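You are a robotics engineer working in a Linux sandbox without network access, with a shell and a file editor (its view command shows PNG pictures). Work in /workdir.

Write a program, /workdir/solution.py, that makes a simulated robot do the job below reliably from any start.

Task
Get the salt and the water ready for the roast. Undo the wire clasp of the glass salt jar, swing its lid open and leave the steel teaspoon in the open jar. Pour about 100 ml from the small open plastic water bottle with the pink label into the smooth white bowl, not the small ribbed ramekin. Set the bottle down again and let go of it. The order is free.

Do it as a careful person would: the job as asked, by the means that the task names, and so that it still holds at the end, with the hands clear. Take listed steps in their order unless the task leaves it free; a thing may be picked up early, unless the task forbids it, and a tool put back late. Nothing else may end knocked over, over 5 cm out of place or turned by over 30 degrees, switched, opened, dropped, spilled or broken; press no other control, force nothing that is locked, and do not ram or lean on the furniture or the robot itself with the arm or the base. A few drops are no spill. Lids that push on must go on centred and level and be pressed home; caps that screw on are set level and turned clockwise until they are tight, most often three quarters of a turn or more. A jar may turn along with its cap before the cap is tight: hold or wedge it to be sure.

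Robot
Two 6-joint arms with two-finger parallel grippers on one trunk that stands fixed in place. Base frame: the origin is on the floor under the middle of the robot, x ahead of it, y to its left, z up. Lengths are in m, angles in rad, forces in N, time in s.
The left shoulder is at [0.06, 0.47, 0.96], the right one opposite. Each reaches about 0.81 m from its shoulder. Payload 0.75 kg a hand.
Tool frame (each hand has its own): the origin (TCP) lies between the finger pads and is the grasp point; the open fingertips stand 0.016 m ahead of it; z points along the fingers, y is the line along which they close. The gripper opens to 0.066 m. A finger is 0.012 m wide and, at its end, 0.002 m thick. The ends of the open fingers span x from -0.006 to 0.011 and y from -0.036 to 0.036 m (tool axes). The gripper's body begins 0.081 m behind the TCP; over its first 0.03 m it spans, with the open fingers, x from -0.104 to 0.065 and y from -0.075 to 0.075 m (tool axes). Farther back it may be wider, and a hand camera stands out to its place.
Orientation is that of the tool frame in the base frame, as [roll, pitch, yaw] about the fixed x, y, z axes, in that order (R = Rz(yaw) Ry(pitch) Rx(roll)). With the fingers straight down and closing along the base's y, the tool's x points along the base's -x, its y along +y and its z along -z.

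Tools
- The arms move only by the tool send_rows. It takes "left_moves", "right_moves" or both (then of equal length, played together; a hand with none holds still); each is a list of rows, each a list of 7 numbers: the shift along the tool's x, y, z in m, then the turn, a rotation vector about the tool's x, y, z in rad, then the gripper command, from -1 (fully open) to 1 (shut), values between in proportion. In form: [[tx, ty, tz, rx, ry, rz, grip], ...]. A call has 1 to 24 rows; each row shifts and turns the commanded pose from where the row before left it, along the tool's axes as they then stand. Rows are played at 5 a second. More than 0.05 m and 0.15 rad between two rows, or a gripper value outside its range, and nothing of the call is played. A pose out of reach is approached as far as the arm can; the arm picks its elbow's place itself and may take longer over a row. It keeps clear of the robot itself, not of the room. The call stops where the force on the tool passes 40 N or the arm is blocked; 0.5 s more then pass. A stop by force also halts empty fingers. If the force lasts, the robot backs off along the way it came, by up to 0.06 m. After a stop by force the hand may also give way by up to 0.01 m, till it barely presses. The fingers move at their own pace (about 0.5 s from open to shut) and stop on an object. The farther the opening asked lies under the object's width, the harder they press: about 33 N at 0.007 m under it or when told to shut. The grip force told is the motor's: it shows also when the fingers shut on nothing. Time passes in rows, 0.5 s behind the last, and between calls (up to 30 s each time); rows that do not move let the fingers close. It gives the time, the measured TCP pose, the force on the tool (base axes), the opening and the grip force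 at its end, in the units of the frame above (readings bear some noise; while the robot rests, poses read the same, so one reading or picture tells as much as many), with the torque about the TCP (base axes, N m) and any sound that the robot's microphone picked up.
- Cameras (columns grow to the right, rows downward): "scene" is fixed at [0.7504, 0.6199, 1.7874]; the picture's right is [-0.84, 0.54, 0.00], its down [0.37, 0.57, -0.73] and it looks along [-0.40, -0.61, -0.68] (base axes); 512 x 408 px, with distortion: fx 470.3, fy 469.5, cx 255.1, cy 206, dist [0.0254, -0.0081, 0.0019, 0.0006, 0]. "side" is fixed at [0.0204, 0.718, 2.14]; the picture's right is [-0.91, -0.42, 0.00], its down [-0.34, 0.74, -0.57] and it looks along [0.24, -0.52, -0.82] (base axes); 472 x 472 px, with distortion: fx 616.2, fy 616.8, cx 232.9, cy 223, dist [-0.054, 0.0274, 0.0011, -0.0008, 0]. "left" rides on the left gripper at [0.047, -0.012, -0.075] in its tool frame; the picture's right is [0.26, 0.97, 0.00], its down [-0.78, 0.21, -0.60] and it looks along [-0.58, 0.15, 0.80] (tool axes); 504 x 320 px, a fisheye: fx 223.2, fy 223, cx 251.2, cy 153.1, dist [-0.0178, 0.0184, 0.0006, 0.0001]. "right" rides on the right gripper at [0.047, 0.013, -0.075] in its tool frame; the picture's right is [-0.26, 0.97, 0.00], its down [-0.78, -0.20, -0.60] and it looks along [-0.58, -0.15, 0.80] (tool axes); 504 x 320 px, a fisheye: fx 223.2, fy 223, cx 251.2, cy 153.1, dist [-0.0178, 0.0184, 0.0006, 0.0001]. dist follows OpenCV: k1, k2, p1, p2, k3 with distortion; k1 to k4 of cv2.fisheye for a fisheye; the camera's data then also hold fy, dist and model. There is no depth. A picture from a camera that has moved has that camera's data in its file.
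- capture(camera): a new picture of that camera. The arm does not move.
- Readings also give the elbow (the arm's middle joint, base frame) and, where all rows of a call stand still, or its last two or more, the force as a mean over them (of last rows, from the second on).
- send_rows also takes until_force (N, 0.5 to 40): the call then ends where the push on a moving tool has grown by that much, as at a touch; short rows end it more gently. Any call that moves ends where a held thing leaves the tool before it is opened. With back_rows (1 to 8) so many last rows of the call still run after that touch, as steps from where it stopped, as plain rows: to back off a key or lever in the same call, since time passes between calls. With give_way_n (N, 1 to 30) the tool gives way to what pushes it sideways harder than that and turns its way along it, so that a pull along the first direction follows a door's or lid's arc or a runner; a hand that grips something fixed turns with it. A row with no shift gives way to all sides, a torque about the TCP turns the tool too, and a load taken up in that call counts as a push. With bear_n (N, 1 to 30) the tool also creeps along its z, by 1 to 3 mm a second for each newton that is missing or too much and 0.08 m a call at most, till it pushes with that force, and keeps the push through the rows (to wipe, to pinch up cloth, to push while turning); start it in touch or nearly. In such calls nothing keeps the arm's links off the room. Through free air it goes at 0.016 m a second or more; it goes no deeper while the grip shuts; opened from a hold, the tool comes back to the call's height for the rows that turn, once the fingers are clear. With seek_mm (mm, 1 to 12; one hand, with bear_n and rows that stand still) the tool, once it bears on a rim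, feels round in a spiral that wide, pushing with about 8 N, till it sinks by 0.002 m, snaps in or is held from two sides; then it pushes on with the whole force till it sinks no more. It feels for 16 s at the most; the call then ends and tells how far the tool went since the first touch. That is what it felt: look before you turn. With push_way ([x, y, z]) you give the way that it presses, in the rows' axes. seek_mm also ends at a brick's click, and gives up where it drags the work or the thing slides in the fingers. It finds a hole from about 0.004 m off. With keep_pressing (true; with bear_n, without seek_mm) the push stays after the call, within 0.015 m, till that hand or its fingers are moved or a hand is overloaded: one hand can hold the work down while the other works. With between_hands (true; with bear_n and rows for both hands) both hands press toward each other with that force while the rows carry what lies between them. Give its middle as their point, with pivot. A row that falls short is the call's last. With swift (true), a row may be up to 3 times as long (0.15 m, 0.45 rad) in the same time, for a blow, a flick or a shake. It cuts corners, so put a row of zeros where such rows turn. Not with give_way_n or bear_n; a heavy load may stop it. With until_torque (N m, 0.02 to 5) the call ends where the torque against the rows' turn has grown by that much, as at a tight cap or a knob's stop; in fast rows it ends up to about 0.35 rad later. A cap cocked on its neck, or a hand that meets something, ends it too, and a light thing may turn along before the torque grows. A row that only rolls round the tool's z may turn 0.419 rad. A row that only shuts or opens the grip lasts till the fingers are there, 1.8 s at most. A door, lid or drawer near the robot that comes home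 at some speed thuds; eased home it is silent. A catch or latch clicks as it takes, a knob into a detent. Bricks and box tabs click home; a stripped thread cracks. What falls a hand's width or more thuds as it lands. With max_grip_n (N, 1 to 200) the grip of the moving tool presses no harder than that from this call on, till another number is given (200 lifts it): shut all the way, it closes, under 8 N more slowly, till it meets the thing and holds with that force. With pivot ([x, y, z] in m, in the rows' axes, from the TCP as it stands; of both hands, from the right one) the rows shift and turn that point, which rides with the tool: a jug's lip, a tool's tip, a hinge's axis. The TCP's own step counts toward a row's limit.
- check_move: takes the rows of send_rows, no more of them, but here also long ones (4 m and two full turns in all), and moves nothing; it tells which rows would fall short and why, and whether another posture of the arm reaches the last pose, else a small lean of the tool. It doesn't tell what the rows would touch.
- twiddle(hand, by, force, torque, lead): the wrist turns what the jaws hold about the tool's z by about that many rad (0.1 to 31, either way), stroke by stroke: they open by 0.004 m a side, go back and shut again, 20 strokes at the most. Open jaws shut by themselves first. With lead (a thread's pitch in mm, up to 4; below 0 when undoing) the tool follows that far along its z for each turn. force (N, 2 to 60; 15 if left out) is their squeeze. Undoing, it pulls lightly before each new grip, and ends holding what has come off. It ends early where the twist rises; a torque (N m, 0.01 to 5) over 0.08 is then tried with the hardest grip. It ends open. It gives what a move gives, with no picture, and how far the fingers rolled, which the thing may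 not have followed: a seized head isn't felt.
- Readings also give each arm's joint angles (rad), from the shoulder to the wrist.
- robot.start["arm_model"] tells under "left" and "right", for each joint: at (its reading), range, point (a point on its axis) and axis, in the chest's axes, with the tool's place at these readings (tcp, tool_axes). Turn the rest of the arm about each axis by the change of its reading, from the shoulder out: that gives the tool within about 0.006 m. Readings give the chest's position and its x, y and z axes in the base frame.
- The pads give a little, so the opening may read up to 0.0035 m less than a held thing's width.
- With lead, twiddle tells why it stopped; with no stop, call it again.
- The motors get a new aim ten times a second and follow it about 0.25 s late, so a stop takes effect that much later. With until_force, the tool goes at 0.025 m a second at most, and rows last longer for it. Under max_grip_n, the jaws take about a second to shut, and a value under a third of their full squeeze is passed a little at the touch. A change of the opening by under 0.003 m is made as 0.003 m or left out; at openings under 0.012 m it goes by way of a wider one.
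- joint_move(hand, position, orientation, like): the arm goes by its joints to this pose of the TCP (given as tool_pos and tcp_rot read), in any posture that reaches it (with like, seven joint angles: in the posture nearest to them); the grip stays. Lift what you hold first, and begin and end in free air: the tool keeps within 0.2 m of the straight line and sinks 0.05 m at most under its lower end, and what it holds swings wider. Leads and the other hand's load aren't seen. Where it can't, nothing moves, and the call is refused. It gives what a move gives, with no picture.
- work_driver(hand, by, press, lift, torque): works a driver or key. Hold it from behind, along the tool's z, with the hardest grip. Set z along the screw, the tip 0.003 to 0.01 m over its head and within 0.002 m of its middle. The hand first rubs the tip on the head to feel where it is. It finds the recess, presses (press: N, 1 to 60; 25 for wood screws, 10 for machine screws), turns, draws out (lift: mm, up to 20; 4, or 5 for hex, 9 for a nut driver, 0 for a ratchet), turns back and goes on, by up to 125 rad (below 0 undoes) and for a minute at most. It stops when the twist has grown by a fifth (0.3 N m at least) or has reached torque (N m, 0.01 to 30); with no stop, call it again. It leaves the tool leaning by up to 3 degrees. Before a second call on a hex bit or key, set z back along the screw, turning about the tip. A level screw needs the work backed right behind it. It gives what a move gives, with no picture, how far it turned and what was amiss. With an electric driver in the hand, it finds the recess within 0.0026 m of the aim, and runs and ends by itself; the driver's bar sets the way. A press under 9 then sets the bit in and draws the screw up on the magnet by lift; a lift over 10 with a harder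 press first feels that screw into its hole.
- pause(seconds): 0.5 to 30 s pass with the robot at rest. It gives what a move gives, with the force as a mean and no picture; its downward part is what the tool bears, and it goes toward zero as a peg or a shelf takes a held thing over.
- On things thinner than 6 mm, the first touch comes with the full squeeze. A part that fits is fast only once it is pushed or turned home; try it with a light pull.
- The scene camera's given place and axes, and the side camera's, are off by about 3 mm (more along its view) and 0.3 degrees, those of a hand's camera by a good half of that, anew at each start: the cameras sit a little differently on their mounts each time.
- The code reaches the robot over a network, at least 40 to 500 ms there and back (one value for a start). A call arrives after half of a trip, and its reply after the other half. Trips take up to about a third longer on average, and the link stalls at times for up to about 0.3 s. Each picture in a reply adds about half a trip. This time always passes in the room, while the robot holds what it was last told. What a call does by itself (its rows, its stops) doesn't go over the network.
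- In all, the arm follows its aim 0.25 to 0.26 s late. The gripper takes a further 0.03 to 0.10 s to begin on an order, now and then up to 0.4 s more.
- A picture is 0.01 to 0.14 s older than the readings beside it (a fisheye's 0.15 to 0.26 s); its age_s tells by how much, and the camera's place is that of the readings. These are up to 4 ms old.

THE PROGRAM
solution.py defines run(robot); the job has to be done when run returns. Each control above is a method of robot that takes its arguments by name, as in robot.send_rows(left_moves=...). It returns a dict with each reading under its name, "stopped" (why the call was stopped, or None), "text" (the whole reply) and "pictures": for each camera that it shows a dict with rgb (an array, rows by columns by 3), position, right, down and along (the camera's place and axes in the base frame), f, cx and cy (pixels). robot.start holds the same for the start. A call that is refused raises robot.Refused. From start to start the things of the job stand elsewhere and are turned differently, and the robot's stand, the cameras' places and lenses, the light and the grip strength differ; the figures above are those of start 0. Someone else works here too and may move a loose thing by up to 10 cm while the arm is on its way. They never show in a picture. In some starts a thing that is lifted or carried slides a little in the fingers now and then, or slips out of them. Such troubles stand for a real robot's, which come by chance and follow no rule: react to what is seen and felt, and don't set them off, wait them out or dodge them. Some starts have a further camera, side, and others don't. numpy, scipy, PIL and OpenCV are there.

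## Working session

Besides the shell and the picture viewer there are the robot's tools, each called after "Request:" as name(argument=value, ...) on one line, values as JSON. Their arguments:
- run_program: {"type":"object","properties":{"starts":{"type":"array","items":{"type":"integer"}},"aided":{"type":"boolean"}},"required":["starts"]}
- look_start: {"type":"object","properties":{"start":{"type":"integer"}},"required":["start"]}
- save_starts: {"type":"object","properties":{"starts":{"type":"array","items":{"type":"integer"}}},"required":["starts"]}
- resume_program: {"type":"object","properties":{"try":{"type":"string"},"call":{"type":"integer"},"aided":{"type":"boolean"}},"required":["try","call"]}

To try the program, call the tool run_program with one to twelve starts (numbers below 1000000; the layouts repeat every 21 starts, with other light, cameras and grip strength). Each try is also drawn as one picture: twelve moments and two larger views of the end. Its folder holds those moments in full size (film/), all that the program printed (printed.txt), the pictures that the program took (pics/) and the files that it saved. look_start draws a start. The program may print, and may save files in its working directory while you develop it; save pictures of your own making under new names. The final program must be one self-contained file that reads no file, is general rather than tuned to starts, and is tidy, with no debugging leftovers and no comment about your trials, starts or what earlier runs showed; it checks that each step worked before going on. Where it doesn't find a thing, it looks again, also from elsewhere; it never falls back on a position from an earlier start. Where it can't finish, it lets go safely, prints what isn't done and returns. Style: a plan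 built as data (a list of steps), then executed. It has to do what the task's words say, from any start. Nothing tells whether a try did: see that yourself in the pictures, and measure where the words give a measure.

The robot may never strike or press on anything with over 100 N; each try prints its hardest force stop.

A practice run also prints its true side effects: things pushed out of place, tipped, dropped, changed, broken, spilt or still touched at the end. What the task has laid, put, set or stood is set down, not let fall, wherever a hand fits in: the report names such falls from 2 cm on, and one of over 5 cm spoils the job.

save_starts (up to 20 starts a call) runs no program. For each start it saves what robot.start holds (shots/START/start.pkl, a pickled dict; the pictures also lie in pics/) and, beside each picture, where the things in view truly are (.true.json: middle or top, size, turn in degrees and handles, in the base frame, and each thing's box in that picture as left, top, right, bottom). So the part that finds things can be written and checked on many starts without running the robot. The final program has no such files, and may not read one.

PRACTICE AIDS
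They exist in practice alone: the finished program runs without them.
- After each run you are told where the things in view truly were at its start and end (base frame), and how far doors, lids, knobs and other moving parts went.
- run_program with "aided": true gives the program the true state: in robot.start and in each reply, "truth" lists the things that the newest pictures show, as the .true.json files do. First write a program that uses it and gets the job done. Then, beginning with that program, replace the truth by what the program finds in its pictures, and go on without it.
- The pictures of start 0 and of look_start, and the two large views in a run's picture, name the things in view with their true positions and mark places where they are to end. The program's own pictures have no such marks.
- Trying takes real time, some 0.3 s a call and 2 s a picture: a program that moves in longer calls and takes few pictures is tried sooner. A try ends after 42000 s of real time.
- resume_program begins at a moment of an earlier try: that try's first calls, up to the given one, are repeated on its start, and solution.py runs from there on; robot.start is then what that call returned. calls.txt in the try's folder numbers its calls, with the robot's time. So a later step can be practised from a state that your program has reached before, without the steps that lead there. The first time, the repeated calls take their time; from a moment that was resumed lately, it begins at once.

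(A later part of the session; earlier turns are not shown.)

```bash
cd /workdir && cat src/c_calib.py src/d_room.py src/dev.py
```

```text
# ---------------------------------------------------------------- self-calibration

# What the open fingers hide of the right hand's picture, in focal lengths from its centre.
FINGER_SHADOWS = ([(-0.33, -0.19), (-0.25, -0.07), (-0.33, 0.65), (-0.36, 1.2), (-1.6, 1.2), (-1.6, 0.2),
                   (-1.0, 0.12), (-0.72, 0.11)],
                  [(0.27, -0.34), (0.29, -0.19), (0.61, 0.56), (0.8, 1.2), (1.6, 1.2), (1.6, -0.3),
                   (1.0, -0.29), (0.85, -0.25)])
# Corners of an open finger's inner face, in tool axes, and the edges between them.
PAD_CORNERS = np.array([[0.0095, 0.0332, 0.0171], [-0.0008, 0.0323, 0.0147], [-0.0252, 0.0391, -0.0523],
                        [0.0025, 0.0343, -0.0027], [-0.0164, 0.0393, -0.0556], [0.0099, 0.0389, -0.0425],
                        [0.0169, 0.0397, -0.0558], [0.0205, 0.0347, -0.041]])
PAD_EDGES = [(0, 1), (1, 2), (3, 4), (3, 5), (4, 6), (0, 7)]
OFFSET_SPREAD = np.radians([0.4, 0.4, 0.4, 3.0, 3.0, 3.0])
MOUNT_TURN_SPREAD = np.radians([0.17, 0.17, 0.17])


def mask_hand(view):
    """Leave only what the lens shows beside the open fingers."""
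    view.free[:] = 0
    cv2.circle(view.free, tuple(np.int32(view.centre)), int(1.09 * view.focus[0]), 1, -1)
    mirror = [1 if view.name == "right" else -1, 1]
    for outline in FINGER_SHADOWS:
        cv2.fillPoly(view.free, [np.int32(np.array(outline) * mirror * view.focus + view.centre)], 0)


def true_camera(view, offset, mount):
    read_p, read_axes = forward(view.name, view.joints)
    true_p, true_axes = forward(view.name, view.joints + offset)
    change = true_axes @ read_axes.T
    axes = change @ view.told[1]
    return true_p + change @ (view.told[0] - read_p) + true_axes @ mount[:3], axes @ rot(mount[3:])


def mount_shift(views):
    """How far the hand's camera sits from its told place, by where it sees the open fingers."""
    edges = np.mean([np.minimum(np.hypot(*np.gradient(blur(v.shade, 0.8))), 0.15) for v in views], 0)
    outline = np.vstack([np.linspace(PAD_CORNERS[i], PAD_CORNERS[j], 14)[2:-2] for i, j in PAD_EDGES])
    outline = np.vstack([outline, outline * [1, -1, 1]])
    view = views[0]
    p, axes = forward(view.name, view.joints)
    told = np.mean([(v.told[0] - forward(v.name, v.joints)[0]) @ forward(v.name, v.joints)[1] for v in views], 0)
    view.p, view.axes = p + axes @ told, view.told[1]
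    shift = np.zeros(3)
    for soft, reach in ((blur(edges, 2.0), 0.006), (blur(edges, 0.7), 0.0015)):
        shift, _ = climb(lambda s: pick(soft, view.project(p + (outline - s[:, None]) @ axes.T)).mean(1),
                         shift, [reach] * 3, 9, 3)
    return shift


def features(view):
    grey = cv2.cvtColor(view.rgb, cv2.COLOR_RGB2GRAY)
    points, looks = cv2.SIFT_create(1200, contrastThreshold=0.012).detectAndCompute(grey, view.free)
    if len(points) < 20:
        return np.zeros((0, 3)), np.zeros((0, 128))
    return view.sights(np.array([k.pt for k in points]) - 0.25), np.sqrt(looks / looks.sum(1, keepdims=True))


def common_sights(a, b, features_a, features_b):
    """Sights of the same spots in two views."""
    (sights_a, looks_a), (sights_b, looks_b) = features_a, features_b
    if min(len(sights_a), len(sights_b)) == 0:
        return sights_a[:0], sights_b[:0]
    alike = looks_a @ looks_b.T
    planes = unit(np.cross(a.p - b.p, sights_b @ b.axes.T))
    alike[np.abs(sights_a @ a.axes.T @ planes.T) > 0.2] = 0
    each, best, back = np.arange(len(alike)), alike.argmax(1), alike.argmax(0)
    first = alike[each, best]
    alike[each, best] = 0
    keep = (back[best] == each) & (1 - first < 0.6 * (1 - alike.max(1)))
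    return sights_a[keep], sights_b[best[keep]]


def calibrate(arm, views):
    """Find the arm's joint offsets from spots that its camera saw from several places."""
    found = [features(v) for v in views]
    pairs = [(i, j, *common_sights(views[i], views[j], found[i], found[j]))
             for i, j in itertools.combinations(range(len(views)), 2)
             if np.linalg.norm(views[i].p - views[j].p) > 0.03]
    pairs = [(i, j, a[::1 + len(a) // 80], b[::1 + len(a) // 80]) for i, j, a, b in pairs if len(a) >= 12]
    if len(pairs) < 4:
        raise Trouble(f"the {arm.side} camera sees too little to calibrate the arm")
    shift = mount_shift(views)

    def unknowns(x):
        return x[:6] * OFFSET_SPREAD, np.r_[shift, x[6:] * MOUNT_TURN_SPREAD]

    def misses(x):
        cameras = [true_camera(v, *unknowns(x)) for v in views]
        out = []
        for i, j, a, b in pairs:
            line = unit(cameras[i][0] - cameras[j][0])
            across_a, across_b = np.cross(line, a @ cameras[i][1].T), np.cross(line, b @ cameras[j][1].T)
            size = np.sqrt((across_a**2).sum(1) + (across_b**2).sum(1))
            out.append(np.cross(across_a, across_b) @ line / size)
        return np.concatenate(out)

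    def cost(x, scale):
        e = misses(x) / scale
        return np.r_[np.sign(e) * np.sqrt(np.log1p(e * e)) / 3, x]

    x = np.zeros(9)
    for scale in (0.03, 0.01, 0.004, 0.0025):
        x = least_squares(cost, x, args=(scale,), max_nfev=15).x
    arm.offset, arm.mount = unknowns(x)
    for view in views:
        arm.place(view)
    return np.median(np.abs(misses(x)))


# ---------------------------------------------------------------- keeping clear of things

# Balls (x, y, z, radius) in tool axes that cover the hand, and spots on one finger from its pad outward.
HAND_BALLS = np.array([[-0.082, 0, -0.105, 0.03], [-0.045, 0, -0.118, 0.022], [0.047, 0, -0.082, 0.024],
                       [0.012, 0.058, -0.085, 0.026], [0.012, -0.058, -0.085, 0.026],
                       [0.012, 0.025, -0.09, 0.03], [0.012, -0.025, -0.09, 0.03],
                       [0, 0, -0.12, 0.034], [0, 0, -0.16, 0.034], [0, 0, -0.2, 0.042]])
FINGER_BALLS = np.array([[x, y, 0.016 - d, 0] for d in (0, 0.008, 0.018, 0.03, 0.045, 0.065)
                         for x, y in ((-0.001 - 0.36 * d, 0), (0.0095 + 0.19 * d, 0),
                                      (-0.001 - 0.15 * d, 0.002 + 0.36 * d), (0.0095 + 0.19 * d, 0.002 + 0.36 * d))])
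FINGERTIP = np.array([0.004, 0.0, 0.016])
EYE = np.array([0.0474, 0.0, -0.0757])
BETWEEN_FINGERS, PAST_FINGERTIPS = 0.72, 0.17  # angles to the fingers at which the camera sees freely
NO_BALLS, NO_POSTS = np.zeros((0, 4)), np.zeros((0, 5))
BACK_ROW = 0.79  # tall things stand beyond this x
ANY = -1.0  # for a thing that the fingers are meant to meet
PARKED = np.array([0.0, -0.75, 1.75, 0.0, 1.75, 0.0])


def posts(spots, radius, top, bottom=0.0):
    spots = np.atleast_2d(spots)
    return np.column_stack(np.broadcast_arrays(spots[:, 0], spots[:, 1], radius, top, bottom))


def placed(balls, p, axes):
    """Balls given in tool axes, at one or many tool poses."""
    centres = p[..., None, :] + balls[:, :3] @ np.swapaxes(axes, -1, -2)
    return np.concatenate([centres, np.broadcast_to(balls[:, 3:], (*centres.shape[:-1], 1))], -1)


def finger_balls(gap):
    one = FINGER_BALLS + [0, gap / 2, 0, 0]
    return np.vstack([one, one * [1, -1, 1, 1]])


def apart(balls, things):
    """The least room between any of the balls and any of the posts near them."""
    spots = balls.reshape(-1, 4)[:, :2]
    things = things[(np.maximum(spots.min(0) - things[:, :2], things[:, :2] - spots.max(0)).max(1) < things[:, 2] + 0.11)]
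    b = balls[..., None, :]
    aside = np.hypot(b[..., 0] - things[:, 0], b[..., 1] - things[:, 1]) - things[:, 2]
    above = np.maximum(b[..., 2] - things[:, 3], things[:, 4] - b[..., 2])
    room = np.hypot(np.maximum(aside, 0), np.maximum(above, 0)) + np.minimum(np.maximum(aside, above), 0)
    return (room - b[..., 3]).min((-1, -2), initial=1.0)


def burden(q, mass):
    """A cost for reaching so far out that the shoulder may not lift the arm and this mass from rest."""
    reach = [(p - SHOULDER["left"]) @ heading(q[0]) for p in links("left", q)[:3]]
    moment = 9.81 * np.dot([0.825, 0.91, 0.41 + mass], reach)
    return 3 * max(moment - 10.6, 0) ** 2


def strain(path, mass):
    """How awkward a way of the arm is: near a straight wrist or elbow, the ends of its joints or of its strength."""
    q = np.array(path)
    wrist, elbow = np.abs(q[:, 4]).min(), q[:, 2].min()
    ends = np.minimum(q - JOINT_LOW, JOINT_HIGH - q)[:, [0, 1, 3, 4, 5]].min()
    if wrist < 0.2 or elbow < 0.42 or q[:, 2].max() > 2.75 or ends < 0.06 or np.ptp(np.sign(q[:, 4])):
        return np.inf
    return (2 * max(0.4 - wrist, 0) + 1.5 * max(1.0 - elbow, 0) + 2 * max(0.2 - ends, 0)
            + burden(q[q[:, 2].argmin()], mass))


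class Room:
    """What stands on the counter, each thing as upright posts (x, y, radius, top, bottom)."""

    def __init__(self):
        self.things = {"counter": posts((0, 0), 9.0, TABLE), "back row": posts((BACK_ROW + 50, 0), 50.0, 2.0)}

    def clearance(self, side, path, gap=WIDEST, load=NO_BALLS, touch=()):
        """The arm's least room at each posture. touch tells how near fingers and load may come to some things."""
        elbow, wrist, p, axes = map(np.array, zip(*(links(side, q) for q in path)))
        forearm = np.insert(np.linspace(elbow, wrist, 7, axis=1)[:, :-1], 3, 0.036, -1)
        body = np.concatenate([forearm, placed(HAND_BALLS, p, axes)], 1)
        ends = placed(np.vstack([finger_balls(gap), load]), p, axes)
        other = posts(SHOULDER[side] * [1, -1, 1] + [0.08, 0, 0], 0.17, 2.0)
        room = apart(body, np.vstack([other, *self.things.values()]))
        room = np.minimum(room, apart(ends, np.vstack([v for k, v in self.things.items() if k not in touch])))
        for name in touch:
            if touch[name] > ANY:
                room = np.where(apart(ends, self.things[name]) < touch[name], -1.0, room)
        return room

    def judge(self, side, poses, mass=0.0, **hand):
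        """The cost of the best way of the arm through these poses, and its postures there."""
        best = np.inf, None
        if not postures(side, *poses[-1]):
            return best
        for q in postures(side, *poses[0]):
            path = [q]
            for pose in poses[1:]:
                q = posture_near(side, *pose, path[-1])
                if q is None or np.abs(q - path[-1]).max() > 1.2:
                    break
                path.append(q)
            else:
                cost = strain(path, mass)
                if cost < best[0]:
                    room = self.clearance(side, path, **hand).min()
                    cost += 50 * max(0.025 - room, 0) if room > 0.008 else np.inf
                    best = min(best, (cost, path), key=lambda way: way[0])
        return best

    def route(self, side, start, goal, upright=None, **hand):
        """Postures to swing through from start to goal. upright is a tool direction to keep pointing up."""
        ends = np.array([start, goal])
        at_ends = self.clearance(side, ends, **hand)

        def free(a, b):
            path = np.linspace(a, b, 3 + int(np.abs((b - a) / LONGEST_SWING).max() * 16))
            eased = at_ends - 0.003 + 0.03 * np.abs(path[:, None] - ends).max(-1)
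            if upright is not None and min((forward(side, q)[1] @ upright)[2] for q in path) < 0.75:
                return False
            return (self.clearance(side, path, **hand) >= np.minimum(eased.min(1), 0.03)).all()

        stops = [start, goal, PARKED]
        for end in ends:
            p, axes = forward(side, end)
            home = unit((SHOULDER[side] - p) * [1, 1, 0])
            for up, back in itertools.product((0.05, 0.12, 0.22), (0.0, 0.08, 0.18)):
                stops += postures(side, p + up * UP + back * home, axes, 0.05)
            stops += [np.maximum(end - [0, by, 0, 0, 0, 0], JOINT_LOW + 0.05) for by in (0.15, 0.45)]
        for between_ends, by in itertools.product(np.linspace(start, goal, 5)[1:-1], (0.1, 0.25, 0.5)):
            stops.append(np.maximum(between_ends - [0, by, 0, 0, 0, 0], JOINT_LOW + 0.05))
        stops = np.array(stops)
        tips = np.array([forward(side, q)[0] for q in stops])
        lengths = (np.abs((stops[:, None] - stops) / LONGEST_SWING).max(-1) + 0.2
                   + (10 if "load" in hand else 2) * np.linalg.norm(tips[:, None] - tips, axis=-1)
                   + 8 * np.maximum(1.0 - stops[:, 2], 0))
        checked = set()
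        while True:
            total, before = dijkstra(lengths, indices=1, return_predecessors=True)
            if np.isinf(total[0]):
                raise Trouble(f"the {side} arm has no free way to where it is needed")
            way = [0]
            while way[-1] != 1:
                way.append(before[way[-1]])
            for a, b in zip(way, way[1:]):
                if (a, b) not in checked and not free(stops[a], stops[b]):
                    lengths[a, b] = lengths[b, a] = 0
                    break
                checked.add((a, b))
            else:
                return stops[way[1:]]

    def viewpoint(self, side, like, target, distance, elevation, azimuth, **hand):
        """A posture from which the hand's camera sees the target, from about that direction."""
        options = []
        for turn, drop, roll in itertools.product(np.radians([0, 20, -20, 45, -45, 75, -75]),
                                                  np.radians([0, 12, -12, 25, 40]), np.radians(range(-180, 180, 30))):
            gaze = tilted(azimuth + turn + np.pi, np.pi / 2 - min(elevation - drop, np.pi / 2), roll)
            axes = gaze @ rot_y(PAST_FINGERTIPS if hand else BETWEEN_FINGERS)
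            options += [(abs(turn) * np.cos(elevation) + abs(drop) + 0.04 * np.abs(q - like).sum() + max(1 - q[2], 0), q)
                        for q in postures(side, target - distance * gaze[:, 2] - axes @ EYE, axes, 0.08)
                        if abs(q[4]) > 0.15 and q[2] > 0.35]
        options.sort(key=lambda option: option[0])
        return next((q for _, q in options if self.clearance(side, [q], **hand)[0] > 0.025), None)




# ================= DEV HOOKS (never in the final file)
import pickle, time, traceback
np.set_printoptions(precision=4, suppress=True, linewidth=200)
LOG=[]; FORCES=[]; TR={}; NOTES=[]; CALLS=[0]; SIM=[0]
NAMES={'salt jar':'jar','water bottle':'bottle','white bowl':'bowl','teaspoon':'spoon','wire clasp':'clasp','salt jar lid':'lid'}
def fmt(x):
    if isinstance(x,(float,np.floating)): return '%.3f'%x
    if isinstance(x,np.ndarray): return '['+' '.join('%.4g'%round(float(v),4) for v in x.ravel())+']'
    if isinstance(x,dict): return '{'+' '.join(f'{k}:{fmt(v)}' for k,v in x.items())+'}'
    if isinstance(x,(tuple,list)): return '('+' '.join(fmt(v) for v in x)+')'
    return str(x)
def note(*a): NOTES.append('%d v%d t%.0f '%(CALLS[0],len(LOG),SIM[0])+' '.join(fmt(x) for x in a))
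class Spy:
    def __init__(s,robot): s.r=robot; s.start=robot.start; s.Refused=robot.Refused; s.see(robot.start)
    def see(s,rep):
        SIM[0]=rep.get('time',SIM[0])
        for t in rep.get('truth') or []:
            n=NAMES.get(t['name'])
            if n:
                now=np.array([*t['centre'],t.get('yaw') or 0,t.get('tilt') or 0]) if n not in('clasp','lid') else np.array([float(t['now'])])
                if n not in TR or (np.abs(now-TR[n])>([.002,.002,.002,3,2] if len(now)>1 else 2)).any():
                    if not(n=='bottle' and now[2]>.98): note('   truth',n,now)
                    TR[n]=now
    def __getattr__(s,k):
        f=getattr(s.r,k)
        def call(**kw):
            try: rep=f(**kw)
            except s.Refused as e: note('   REFUSED',k,str(e)[:150]); raise
            CALLS[0]+=1; s.see(rep)
            if 'left_joint angles' in rep:
                for side in('left','right'):
                    if kw.get('hand')==side or side+'_moves' in kw: FORCES.append((side,np.delete(np.array(rep[side+'_joint angles']),2)*JOINT_SIGN[side],np.r_[rep[side+'_contact_force'],rep[side+'_moment']],bool(rep['stopped']),rep[side+'_grasp_force'],CALLS[0]))
            if rep.get('stopped'): note('   STOP',rep['stopped'][:70],FORCES[-1][1:3])
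            for l in rep['text'].split('\n'):
                if 'heard' in l: note('   ',l)
            return rep
        return call
_vi=View.__init__
def _init(self,*a,**k):
    _vi(self,*a,**k); self.tag=' '.join(x.name for x in traceback.extract_stack()[-7:-1]); self.truth=dict(TR); self.call=CALLS[0]; LOG.append(self)
View.__init__=_init
_run=run
def run(robot):
    t0=time.process_time()
    try: _run(Spy(robot))
    except Exception: NOTES.append(traceback.format_exc()); print(traceback.format_exc()[-600:])
    note('cpu',time.process_time()-t0)
    open('notes.txt','w').write('\n'.join(NOTES)+'\n')
    pickle.dump(FORCES,open('forces.pkl','wb'))
    pickle.dump([{k:(tuple(x) if isinstance(x,tuple) else x) for k,x in v.__dict__.items() if k not in('shade','colours','pink','wires')} for v in LOG],open('views.pkl','wb'))
```

```bash
cd /workdir && cat src/e_find.py src/f_fit.py
```

```text
# ---------------------------------------------------------------- finding things on the counter

CELL = 0.002
GRID = np.stack(np.meshgrid(np.arange(0.2, 0.86, CELL), np.arange(-0.5, 0.52, CELL), indexing="ij"), -1)
SPOON_ROWS = 240  # of the grid: the spoon is sought in front of the row of dishes
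BOWL_RADIUS, BOWL_TOP = 0.078, TABLE + 0.069
LID_RING, LID_RING_Z = (0.037, 0.045), TABLE + 0.146
RIM, MOUTH = (0.043, 0.046), np.array([0.0, 0.0, -0.0185])  # of the open jar, from the middle of the shut lid's ring


def colourfulness(view):
    """High on red and green, low on grey, wood and the pink label."""
    r, g, b = np.moveaxis(view.rgb.astype(np.float32), -1, 0)
    return np.clip(np.maximum(r - 1.7 * np.maximum(g, 1.5 * b), np.minimum(g - 0.85 * r, g - 1.6 * b)) / 15, 0, 1)


def from_above(view, image, z):
    """The image laid on the level z, and where it shows anything."""
    u = view.project(np.dstack([GRID, np.full(GRID.shape[:2], z)])).astype(np.float32)
    seen = cv2.remap(view.free, u, None, cv2.INTER_NEAREST)
    return cv2.remap(image, u, None, cv2.INTER_LINEAR), cv2.erode(seen, np.ones((5, 5))).astype(np.float32)


def ring_kernel(radius, width=0.0015):
    span = np.arange(-int(radius / CELL) - 4, int(radius / CELL) + 5) * CELL
    x, y = np.meshgrid(span, span, indexing="ij")
    r = np.hypot(x, y) + 1e-9
    weight = np.exp(-0.5 * ((r - radius) / width) ** 2)
    return weight / weight.sum(), x / r, y / r


def rim_votes(flat, seen, radius):
    """For each cell, the share of a circle round it that is brighter inside than outside."""
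    slope = np.stack(np.gradient(blur(flat, 0.7)))
    slope *= seen / (np.hypot(*slope) + 0.04)
    weight, x, y = ring_kernel(radius)
    return -cv2.filter2D(slope[0], -1, weight * x) - cv2.filter2D(slope[1], -1, weight * y)


def jar_votes(view):
    flat, seen = from_above(view, view.shade, LID_RING_Z)
    outer, inner = rim_votes(flat, seen, LID_RING[1]), -rim_votes(flat, seen, LID_RING[0])
    return np.minimum(outer, inner) + (outer + inner) / 4, seen


def open_jar_votes(view):
    flat, seen = from_above(view, view.shade, LID_RING_Z + MOUTH[2])
    outer, inner = -rim_votes(flat, seen, RIM[1] + 0.001), rim_votes(flat, seen, RIM[0] - 0.001)
    return np.maximum(cv2.dilate(np.minimum(outer, inner) + (outer + inner) / 4, disc(5)), jar_votes(view)[0]), seen


def bowl_votes(view):
    flat, seen = from_above(view, view.shade, BOWL_TOP)
    red, blue = (from_above(view, view.rgb[..., i].astype(np.float32), BOWL_TOP)[0] for i in (0, 2))
    white = seen * (flat > np.median(view.shade[view.free > 0]) + 0.1) * (blue > 0.7 * red)
    inside = cv2.filter2D(white.astype(np.float32), -1, ring_kernel(BOWL_RADIUS - 0.012, 0.004)[0])
    return rim_votes(flat, seen, BOWL_RADIUS) * inside**2 * 2, seen


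def bottle_votes(view):
    pink, seen = from_above(view, view.pink, TABLE + 0.093)
    busy = from_above(view, colourfulness(view), TABLE + 0.093)[0]
    around = cv2.filter2D(busy + pink, -1, ring_kernel(0.07, 0.012)[0])
    return blur(pink * seen, 0.014 / CELL) - 2 * around, seen


def best_cell(values, near=None, within=0.15):
    if near is not None:
        values = np.where(np.linalg.norm(GRID - near[:2], axis=-1) < within, values, -1.0)
    cell = np.unravel_index(values.argmax(), values.shape)
    return GRID[cell], values[cell]


def pooled(views, votes):
    """The votes of all views. Each camera's map may lie a little off the others'."""
    total = weights = 0
    for name in {v.name for v in views}:
        maps = np.array([votes(v) for v in views if v.name == name])
        count = maps[:, 1].sum(0)
        mean = (maps[:, 0] * maps[:, 1]).sum(0) / np.maximum(count, 1)
        loose = cv2.dilate(mean, disc(11))
        total, weights = total + (0.8 * loose + 0.2 * mean) * np.sqrt(count), weights + np.sqrt(count)
    return total / np.maximum(weights, 0.6 * weights.max())


def spoon_kernels(yaw):
    """Weights of parts of the spoon against what lies beside them."""
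    span = np.arange(-46, 47) * CELL
    x, y = np.meshgrid(span, span, indexing="ij")
    along, across = x * np.cos(yaw) + y * np.sin(yaw), y * np.cos(yaw) - x * np.sin(yaw)
    oval = np.hypot((along - 0.048) / 0.022, across / 0.0145)
    handle = (np.abs(along + 0.022) < 0.045) & (np.abs(across) < 0.005)
    parts = [(handle, (np.abs(np.abs(along) - 0.084) < 0.006) & (np.abs(across) < 0.005))]
    for aside in (across, -across):
        parts.append(((oval < 1.05) & (aside > 0.007), (np.abs(oval - 1.7) < 0.2) & (aside > 0.012)))
        parts.append((handle, (np.abs(along + 0.022) < 0.045) & (np.abs(aside - 0.014) < 0.004)))
    return [inside / inside.sum() - outside / outside.sum() for inside, outside in parts]


def find_spoon(views, near=None, within=0.15):
    """The spoon's pose, and how clearly it shows."""
    def edges(view):
        slope = np.hypot(*np.gradient(blur(view.shade, 0.6)))
        return from_above(view, slope / (slope + 0.06), TABLE + 0.008)

    maps, weights = [], []
    for name in {v.name for v in views}:
        flat, seen = np.moveaxis(np.array([edges(v) for v in views if v.name == name]), 1, 0)[..., :SPOON_ROWS, :]
        maps.append((flat * seen).sum(0) / np.maximum(seen.sum(0), 1))
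        weights.append(np.sqrt(len(seen)))
    best = []
    for yaw in np.arange(48) * np.pi / 24:
        kernels = spoon_kernels(yaw)
        votes = [np.maximum(np.min([cv2.filter2D(m, -1, k) for k in kernels], 0), 0) for m in maps]
        total = np.zeros(GRID.shape[:2])
        total[:SPOON_ROWS] = np.average([0.8 * cv2.dilate(v, disc(13)) + 0.2 * v for v in votes], 0, weights)
        place, value = best_cell(total, near, within)
        best.append((np.r_[place, TABLE, yaw], value))
    return max(best, key=lambda b: b[1])


def tray_posts(views):
    """The roasting tray, known by its vegetables, as posts."""
    def votes(view):
        flat, seen = from_above(view, colourfulness(view), TABLE + 0.07)
        return blur(flat, 0.02 / CELL), seen
    labels, count = ndimage.label(pooled(views, votes) > 0.16)
    if not count:
        return NO_POSTS
    cells = np.argwhere(labels == np.bincount(labels[labels > 0]).argmax())
    filled = cv2.fillConvexPoly(np.zeros(labels.shape, np.uint8), cv2.convexHull(np.int32(cells[:, ::-1])), 1)
    return posts(GRID[::15, ::15][filled[::15, ::15] > 0], 0.045, TABLE + 0.095)


def waist_error(views, fixed, places):
    """How far an arm's views must be turned about its shoulder to agree with the fixed cameras."""
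    shoulder, turns, weights = SHOULDER[views[0].name][:2], [], []
    for votes, place in places:
        (ours, a), (theirs, b) = (best_cell(pooled(some, votes), place, 0.05) for some in (views, fixed))
        turns.append(bearing(theirs - shoulder) - bearing(ours - shoulder))
        weights.append(max(a * b, 0.001) ** 2)
    return np.average(turns, weights=weights)


def bare_spots(views, radius):
    """Spots round which the counter is bare this far."""
    def usual(image_of):
        flat, seen = np.moveaxis(np.array([from_above(v, image_of(v), TABLE) for v in views]), 1, 0)
        ranked = np.sort(np.where(seen > 0, flat, 9.0), 0)
        return np.take_along_axis(ranked, np.int32(0.4 * seen.sum(0))[None], 0)[0]

    edges = usual(lambda v: np.hypot(*np.gradient(blur(v.shade, 1.0))))
    shade = usual(lambda v: v.shade)
    taken = (blur(edges, 2.0) > 0.035) | (shade > np.median(shade[100:250, 200:400]) + 0.55) | (GRID[..., 0] < 0.35)
    bare = ndimage.distance_transform_edt(np.pad(~taken, 1))[1:-1, 1:-1] * CELL > radius
    return GRID[::10, ::10][bare[::10, ::10]]


# ---------------------------------------------------------------- fitting outlines in close views

def shown(view, pixels):
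    return pick(view.free, pixels) > 0.9


def rise(view, image, high, low, half):
    """How much higher the image is at the points high than at their partners low, from -1 to 1."""
    a, b = view.project(high), view.project(low)
    step = pick(image, a) - pick(image, b)
    return step / (np.abs(step) + half) * (shown(view, a) & shown(view, b))


def change(view, one, other):
    """How much the colour differs between the points and their partners, from 0 to 1."""
    a, b = view.project(one), view.project(other)
    step = np.sqrt(sum((pick(c, a) - pick(c, b)) ** 2 for c in view.colours))
    return step / (step + 0.4) * (shown(view, a) & shown(view, b))


def streak(view, starts, ends, apart):
    """How well thin things show along these lines, against what lies so far apart on both sides."""
    line = np.linspace(starts, ends, 12, axis=-2)
    aside = apart * unit(np.cross((ends - starts)[..., None, :], view.p - line))
    return (np.minimum(change(view, line, line + aside), change(view, line, line - aside))
            - change(view, line + aside, line - aside) / 2).mean(-1)


def fit(score, start, reach):
    """Climb with wide pairs of points first, then with close ones."""
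    rough, _ = climb(lambda g: score(g, 0.002), start, reach, 9, 2)
    return climb(lambda g: score(g, 0.0008), rough, np.array(reach) / 8, 5, 4)


# The jar: its place is the middle of the pale ring on the shut lid.

def ring_score(views, centres, apart, radii=LID_RING, turn=np.eye(3)):
    """How well pale rings between these radii, turned so from level, show round the centres."""
    pale, dark = (centres[:, None] + np.vstack([circle((0, 0), radii[0] + s, 0), circle((0, 0), radii[1] - s, 0)])
                  @ np.swapaxes(turn, -1, -2) for s in (apart, -apart))
    return np.mean([rise(v, v.shade, pale, dark, 0.15).mean(1) for v in views], 0)


def rim_score(views, centres, apart):
    """The open jar is known by the thin dark line of its rim."""
    return -ring_score(views, centres + MOUTH, apart, RIM)


def fit_shut_jar(views, start, reach):
    return fit(functools.partial(ring_score, views), start, [reach, reach, reach * 2 / 3])


def fit_open_jar(views, start, reach):
    rough, _ = climb(lambda g: rim_score(views, g, 0.0015), start, [reach, reach, reach / 2], (17, 17, 5), 1)
    return climb(lambda g: rim_score(views, g, 0.001), rough, [0.003, 0.003, 0.006], 5, 4)


def fit_jar(views, start, reach=0.024):
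    return max(fit_shut_jar(views, start, reach), fit_open_jar(views, start, reach), key=lambda found: found[1])


def is_open(views, place):
    return rim_score(views, place[None], 0.001)[0] > ring_score(views, place[None], 0.001)[0]


# Points of the jar, from its place: x runs toward the clasp.
CLASP_PIVOT, LID_HINGE = np.array([0.056, 0, -0.033]), np.array([-0.054, 0, -0.013])
CLASP_TOP, CLASP_BAR, CLASP_HALF_WIDTH = np.array([0.06, 0, 0.009]), np.array([0.056, 0, -0.003]), 0.0115
SEAL_MIDDLE, SEAL = np.array([0.0, 0.0, -0.017]), (0.0385, 0.049)
JAR_RADIUS, LID_RADIUS, LID_TOP = 0.049, 0.046, 0.005
TOP_ENDS, BAR_ENDS, PIVOT_ENDS = (point + np.outer([-width, width], [0, CLASP_HALF_WIDTH, 0])
                                  for point, width in ((CLASP_TOP, 0.85), (CLASP_BAR, 1), (CLASP_PIVOT, 1)))
CLASP_WIRES = np.array([TOP_ENDS, BAR_ENDS, *zip(TOP_ENDS, BAR_ENDS), *zip(BAR_ENDS, PIVOT_ENDS)])


def seal_score(views, place, yaws, angles):
    """How well the white seal of a lid shows that is swung open by these angles."""
    turn, swing = rot(np.outer(yaws, UP)), rot(np.outer(angles, [0, -1, 0]))
    middle = LID_HINGE + swing @ (SEAL_MIDDLE - LID_HINGE)
    return ring_score(views, place + (turn @ middle[..., None])[..., 0], 0.0018, SEAL, turn @ swing)


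def fit_lid(views, place):
    """The jar's bearing and the angle of its open lid, and how clearly that shows."""
    rough, _ = climb(lambda g: seal_score(views, place, *g.T), [0, 1.75], [np.pi, 0.5], (91, 11), 1)
    return climb(lambda g: seal_score(views, place, *g.T), rough, [0.07, 0.1], 5, 3)


def clasp_score(views, centre, yaws, angles):
    """How well wire loops at these bearings, swung out by these angles, show in the views."""
    side = np.array([0, CLASP_HALF_WIDTH, 0])
    top, bar = CLASP_TOP - CLASP_PIVOT, CLASP_BAR - CLASP_PIVOT
    loop = np.vstack([np.linspace(top - 0.7 * side, top + 0.7 * side, 7), np.linspace(bar - side, bar + side, 7),
                      np.linspace(top + 0.9 * side, bar / 2 + side, 7), np.linspace(top - 0.9 * side, bar / 2 - side, 7)])
    swung = CLASP_PIVOT + loop @ np.swapaxes(rot(np.outer(angles, [0, 1, 0])), 1, 2)
    points = centre + swung @ np.swapaxes(rot(np.outer(yaws, UP)), 1, 2)
    total = seen = 0
    for view in views:
        back, pixels = view.p - points, view.project(points)
        nearest = ((centre - points)[..., :2] * back[..., :2]).sum(-1) / (back[..., :2] ** 2).sum(-1)
        passing = points + back * np.clip(nearest, 0, np.maximum((centre[2] - points[..., 2]) / back[..., 2], 0))[..., None]
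        clear = shown(view, pixels) & (np.linalg.norm((passing - centre)[..., :2], axis=-1) > JAR_RADIUS - 0.002)
        total, seen = total + (pick(view.wires, pixels) * clear).sum(1), seen + clear.sum(1)
    return total / (seen + 0.3 * len(loop))


def find_clasp(views, centre, angle):
    """The bearing at which the clasp shows best, swung out by this angle."""
    yaws = np.radians(np.arange(360.0))
    scores = clasp_score(views, centre, yaws, np.full(360, angle))
    return yaws[ndimage.gaussian_filter1d(scores, 1.5, mode="wrap").argmax()]


def fit_clasp(views, centre, yaw):
    """The bearing of the clasp and the angle by which it is swung out, and how clearly that shows."""
    return climb(lambda g: clasp_score(views, centre, *g.T), [yaw, 1.3], [0.2, 1.3], (11, 41), 2)


def fit_gap(view, jar):
    """The jar's place, moved across the line of sight till one close view shows the shut clasp and the lid there."""
    across = np.linalg.svd([jar.point(CLASP_BAR) - view.p])[2][1:]
    wires, front = jar.point(CLASP_WIRES), heading(jar.yaw + np.linspace(-0.8, 0.8, 24))

    def score(g):
        shifts = (g @ across)[:, None]
        edges = [rise(view, view.shade, *(jar.place + shifts + (radius + s * inward) * front for s in (1, -1)), 0.15)
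                 for radius, inward in zip(LID_RING, (0.001, -0.001))]
        return streak(view, wires[:, 0] + shifts, wires[:, 1] + shifts, 0.0022).mean(1) + np.mean(edges, (0, 2))

    best, value = climb(score, [0, 0], [0.005, 0.005], 11, 3)
    return jar.place + best @ across, value


# The bowl: its place is the middle of its rim.

def fit_bowl(views, start, reach=0.024):
    def score(centres, apart):
        inner, outer = (centres[:, None] + circle((0, 0), BOWL_RADIUS + s * apart, 0) for s in (-1.5, 1.5))
        return np.mean([rise(v, v.shade, inner, outer, 0.2).mean(1) for v in views], 0)
    return fit(score, start, [reach, reach, reach / 4])


# The spoon: its pose is the spot on the counter under its middle, and the way that its bowl points.
# At these distances from its middle it has these half widths and heights.
SPOON = np.array([[-0.07, 0.004, 0.003], [-0.05, 0.0042, 0.004], [-0.02, 0.003, 0.01], [0.01, 0.0026, 0.012],
                  [0.025, 0.0032, 0.011], [0.031, 0.0105, 0.011], [0.04, 0.0145, 0.009], [0.05, 0.0145, 0.009],
                  [0.06, 0.012, 0.009], [0.068, 0.004, 0.008], [0.07, 0.0, 0.008]])


def spoon_score(views, poses, apart):
    along = np.r_[np.linspace(-0.068, 0.024, 14), np.linspace(0.029, 0.066, 10)]
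    width, height = (np.interp(along, SPOON[:, 0], SPOON[:, i]) for i in (1, 2))
    edge = np.column_stack([along, width, height])
    outward = unit(np.column_stack([-np.gradient(width, along), np.ones_like(along), np.zeros_like(along)]))
    edge = np.vstack([edge, edge * [1, -1, 1], *[SPOON[[0, -1]] * [1, 0, 1]] * 2])
    outward = np.vstack([outward, outward * [1, -1, 1], *[[[-1, 0, 0], [1, 0, 0]]] * 2])
    turns = np.swapaxes(rot(np.outer(poses[:, 3], UP)), 1, 2)
    inside, outside, beyond = (poses[:, None, :3] + (edge + k * apart * outward) @ turns for k in (-1, 1, 3))
    return np.mean([(change(v, inside, outside) - change(v, outside, beyond) / 2).mean(1) for v in views], 0)


def fit_spoon(views, start, reach=0.024):
    rough, _ = climb(lambda g: spoon_score(views, g, 0.0025), start, [reach, reach, 0, 0.15], (13, 13, 1, 7), 1)
    rough, _ = climb(lambda g: spoon_score(views, g, 0.0015), rough, [0.005, 0.005, 0.006, 0.05], 5, 2)
    return climb(lambda g: spoon_score(views, g, 0.0008), rough, [0.002, 0.002, 0.002, 0.02], 5, 3)


def leaning_spoon(views, place):
    """How clearly a spoon's handle shows that leans from the salt over the rim of the jar at this place."""
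    def score(g):
        rim = place + MOUTH + 0.037 * heading(g[:, 0])
        way = place + np.insert(g[:, 1:], 2, -0.12, 1) - rim
        return np.mean([streak(v, rim - 0.12 * way, rim + 0.42 * way, 0.007) for v in views], 0)

    rough, _ = climb(score, [0, 0, 0], [np.pi, 0.03, 0.03], (73, 7, 7), 1)
    return climb(score, rough, [0.09, 0.01, 0.01], 5, 3)[1]


# The bottle: its place is the middle of its foot.

LABEL_RADIUS, LABEL_FOOT, BODY_RADIUS, NECK_RING = 0.029, 0.085, 0.028, (0.0143, 0.1465)


def bottle_score(view, feet, axes, apart, from_below):
    """How well bottles with these feet and axes match the label, the sides and the ring on the neck."""
    feet, axes = feet[:, None], np.broadcast_to(axes, feet.shape)[:, None]
    toward = view.p - feet
    toward = toward - (toward * axes).sum(-1, keepdims=True) * axes
    limb = np.arccos(np.minimum(LABEL_RADIUS / np.linalg.norm(toward, axis=-1, keepdims=True), 0.9))
    toward = unit(toward)
    aside = np.cross(axes, toward)

    def wall(angle, radius, height):
        return feet + height * axes + radius * (np.cos(angle) * toward + np.sin(angle) * aside)

    arc = limb * np.linspace(-0.85, 0.85, 16)[:, None]
    hem = rise(view, view.pink, wall(arc, LABEL_RADIUS, LABEL_FOOT + apart),
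               wall(arc, LABEL_RADIUS, LABEL_FOOT - apart), 0.2).mean(1)
    sides = limb * np.tile([-1, 1], 8)[:, None]
    total = hem
    for radius, low, high in ((LABEL_RADIUS, 0.087, 0.109), (BODY_RADIUS, 0.015, 0.08)):
        heights = np.linspace(low, high, 16)[:, None]
        total = total + change(view, wall(sides, radius - apart, heights), wall(sides, radius + apart, heights)).mean(1)
    radius, height = NECK_RING
    if from_below:
        far_hem = change(view, *(wall(np.pi + 1.3 * arc, LABEL_RADIUS, LABEL_FOOT + s * apart) for s in (-1.5, 1.5)))
        collar = change(view, *(wall(1.3 * arc, radius + 0.0012 + s * apart, height + s * apart) for s in (-1, 1)))
        return (total + far_hem.mean(1) + collar.mean(1)) / 5
    around = np.linspace(0, 2 * np.pi, 16, endpoint=False)[:, None]
    collar = [rise(view, view.shade, wall(around, radius, height), wall(around, radius + s, height), 0.15) for s in (-0.004, 0.004)]
    return (total + np.mean(collar, (0, 2))) / 4


def fit_bottle(views, start, reach=0.032):
    from_below = views[0].p[2] < start[2] + LABEL_FOOT
    return fit(lambda g, apart: np.mean([bottle_score(v, g, UP, apart, from_below) for v in views], 0),
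               start, [reach, reach, reach / 2])


GRIP_HEIGHT = 0.07
Held = collections.namedtuple("Held", "foot axis")  # the bottle in tool axes


def fit_held(view, held):
    """How the bottle sits in the hand, sought near how it sat before."""
    p, axes = view.tool
    ahead, aside = np.cross([0, 1, 0], held.axis), np.array([0, 1, 0])

    def bottles(g):
        axis = unit(held.axis + g[:, 3:] @ [ahead, aside])
        return held.foot + GRIP_HEIGHT * (held.axis - axis) + g[:, :3] @ [held.axis, aside, ahead], axis

    def score(g, apart):
        foot, axis = bottles(g)
        return bottle_score(view, p + foot @ axes.T, axis @ axes.T, apart, True) - g**2 @ [0, 0, 150, 0.5, 4]

    best, _ = climb(lambda g: score(g, 0.0015), [-0.012, 0, 0, 0, 0], [0.027, 0, 0.012, 0.24, 0], (19, 1, 9, 7, 1), 1)
    best, value = climb(lambda g: score(g, 0.0006), best, [0.003, 0.003, 0.003, 0.08, 0.04], 5, 4)
    return Held(*(part[0] for part in bottles(best[None]))), value


# The water: its surface is level, and the bottle's inside has this radius at these heights.

INSIDE = np.array([[0.001, 0.024], [0.005, 0.0273], [0.108, 0.0278], [0.113, 0.027], [0.122, 0.0235],
                   [0.137, 0.016], [0.147, 0.0113], [0.163, 0.0113]])
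MOUTH_Z, MOUTH_RADIUS = INSIDE[-1]


def water_below(level, tilt):
    """The millilitres that lie below this level over the middle of the foot, in a bottle so tilted."""
    z = np.linspace(INSIDE[0, 0], MOUTH_Z, 163)
    r = np.interp(z, *INSIDE.T)
    wet = np.clip((np.asarray(level)[..., None] - z * np.cos(tilt)) / (r * np.sin(tilt) + 1e-4), -1, 1)
    return (r * r * (np.arccos(-wet) + wet * np.sqrt(1 - wet * wet))).sum(-1) * (z[1] - z[0]) * 1e6


def water_kept(tilt):
    """The millilitres that stay in the bottle at this tilt."""
    return water_below(MOUTH_Z * np.cos(tilt) - MOUTH_RADIUS * np.sin(tilt), tilt)


def tilt_keeping(volume):
    tilts = np.radians(np.arange(100.0, 50.0, -1))
    return np.interp(volume, [water_kept(tilt) for tilt in tilts], tilts)


VOLUMES = np.arange(10.0, 291.0)


def water_line(view, held, far):
    """For each volume, how sharp an edge shows where its surface meets the near or far wall, and how much is seen."""
    p, axes = view.tool
    foot, axis = p + axes @ held.foot, axes @ held.axis
    eye = view.p - foot
    toward = eye - axis * (eye @ axis)
    limb, aside = np.arccos(BODY_RADIUS / np.linalg.norm(toward)), np.cross(axis, unit(toward))
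    arc = np.linspace(-0.8, 0.8, 40)[:, None] * (np.pi - limb if far else limb) + np.pi * far
    wall = INSIDE[1, 1] * (np.cos(arc) * unit(toward) + np.sin(arc) * aside)
    inside = np.maximum(-2 * (wall * (toward - wall)).sum(1) / ((toward - wall) ** 2).sum(1), 0)
    levels = np.linspace(-0.03, 0.17, 201)
    levels = np.interp(VOLUMES, water_below(levels, np.arccos(axis[2])), levels)[:, None]
    edges = []
    for lean in np.linspace(-0.05, 0.05, 9):
        z = (levels + lean * wall @ aside - wall[:, 2]) / axis[2]
        pixels = [view.project(foot + wall + (z + up / axis[2])[..., None] * axis)
                  for up in np.linspace(-0.0018, 0.0018, 4) * (1 + 0.6 * far)]
        seen = (z > 0.012) & (z + inside * (eye @ axis - z) < LABEL_FOOT - 0.003) & shown(view, pixels[0])
        if far:
            seen &= (levels < eye[2] - 0.004) & (z < LABEL_FOOT + 0.02)
        below, step, above = np.linalg.norm(np.diff([[pick(c, u) for c in view.colours] for u in pixels], axis=0), axis=1)
        beside = (below + above) / 2
        edges.append(((step - beside) / (step + beside + 0.08) * seen).mean(1))
    return np.max(edges, 0), seen.mean(1)


def water_volume(lines, least, most):
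    """The volume that the lines of several views agree on, and by how much it beats any other."""
    edge, seen = np.sum([(ndimage.maximum_filter1d(edge, 7), seen) for edge, seen in lines], 0)
    scores = np.where((VOLUMES >= least) & (VOLUMES <= most), ndimage.uniform_filter1d(edge / (seen + 0.4), 7), 0)
    volume = VOLUMES[scores.argmax()]
    return volume, scores.max() - scores[np.abs(VOLUMES - volume) > 12].max()
```

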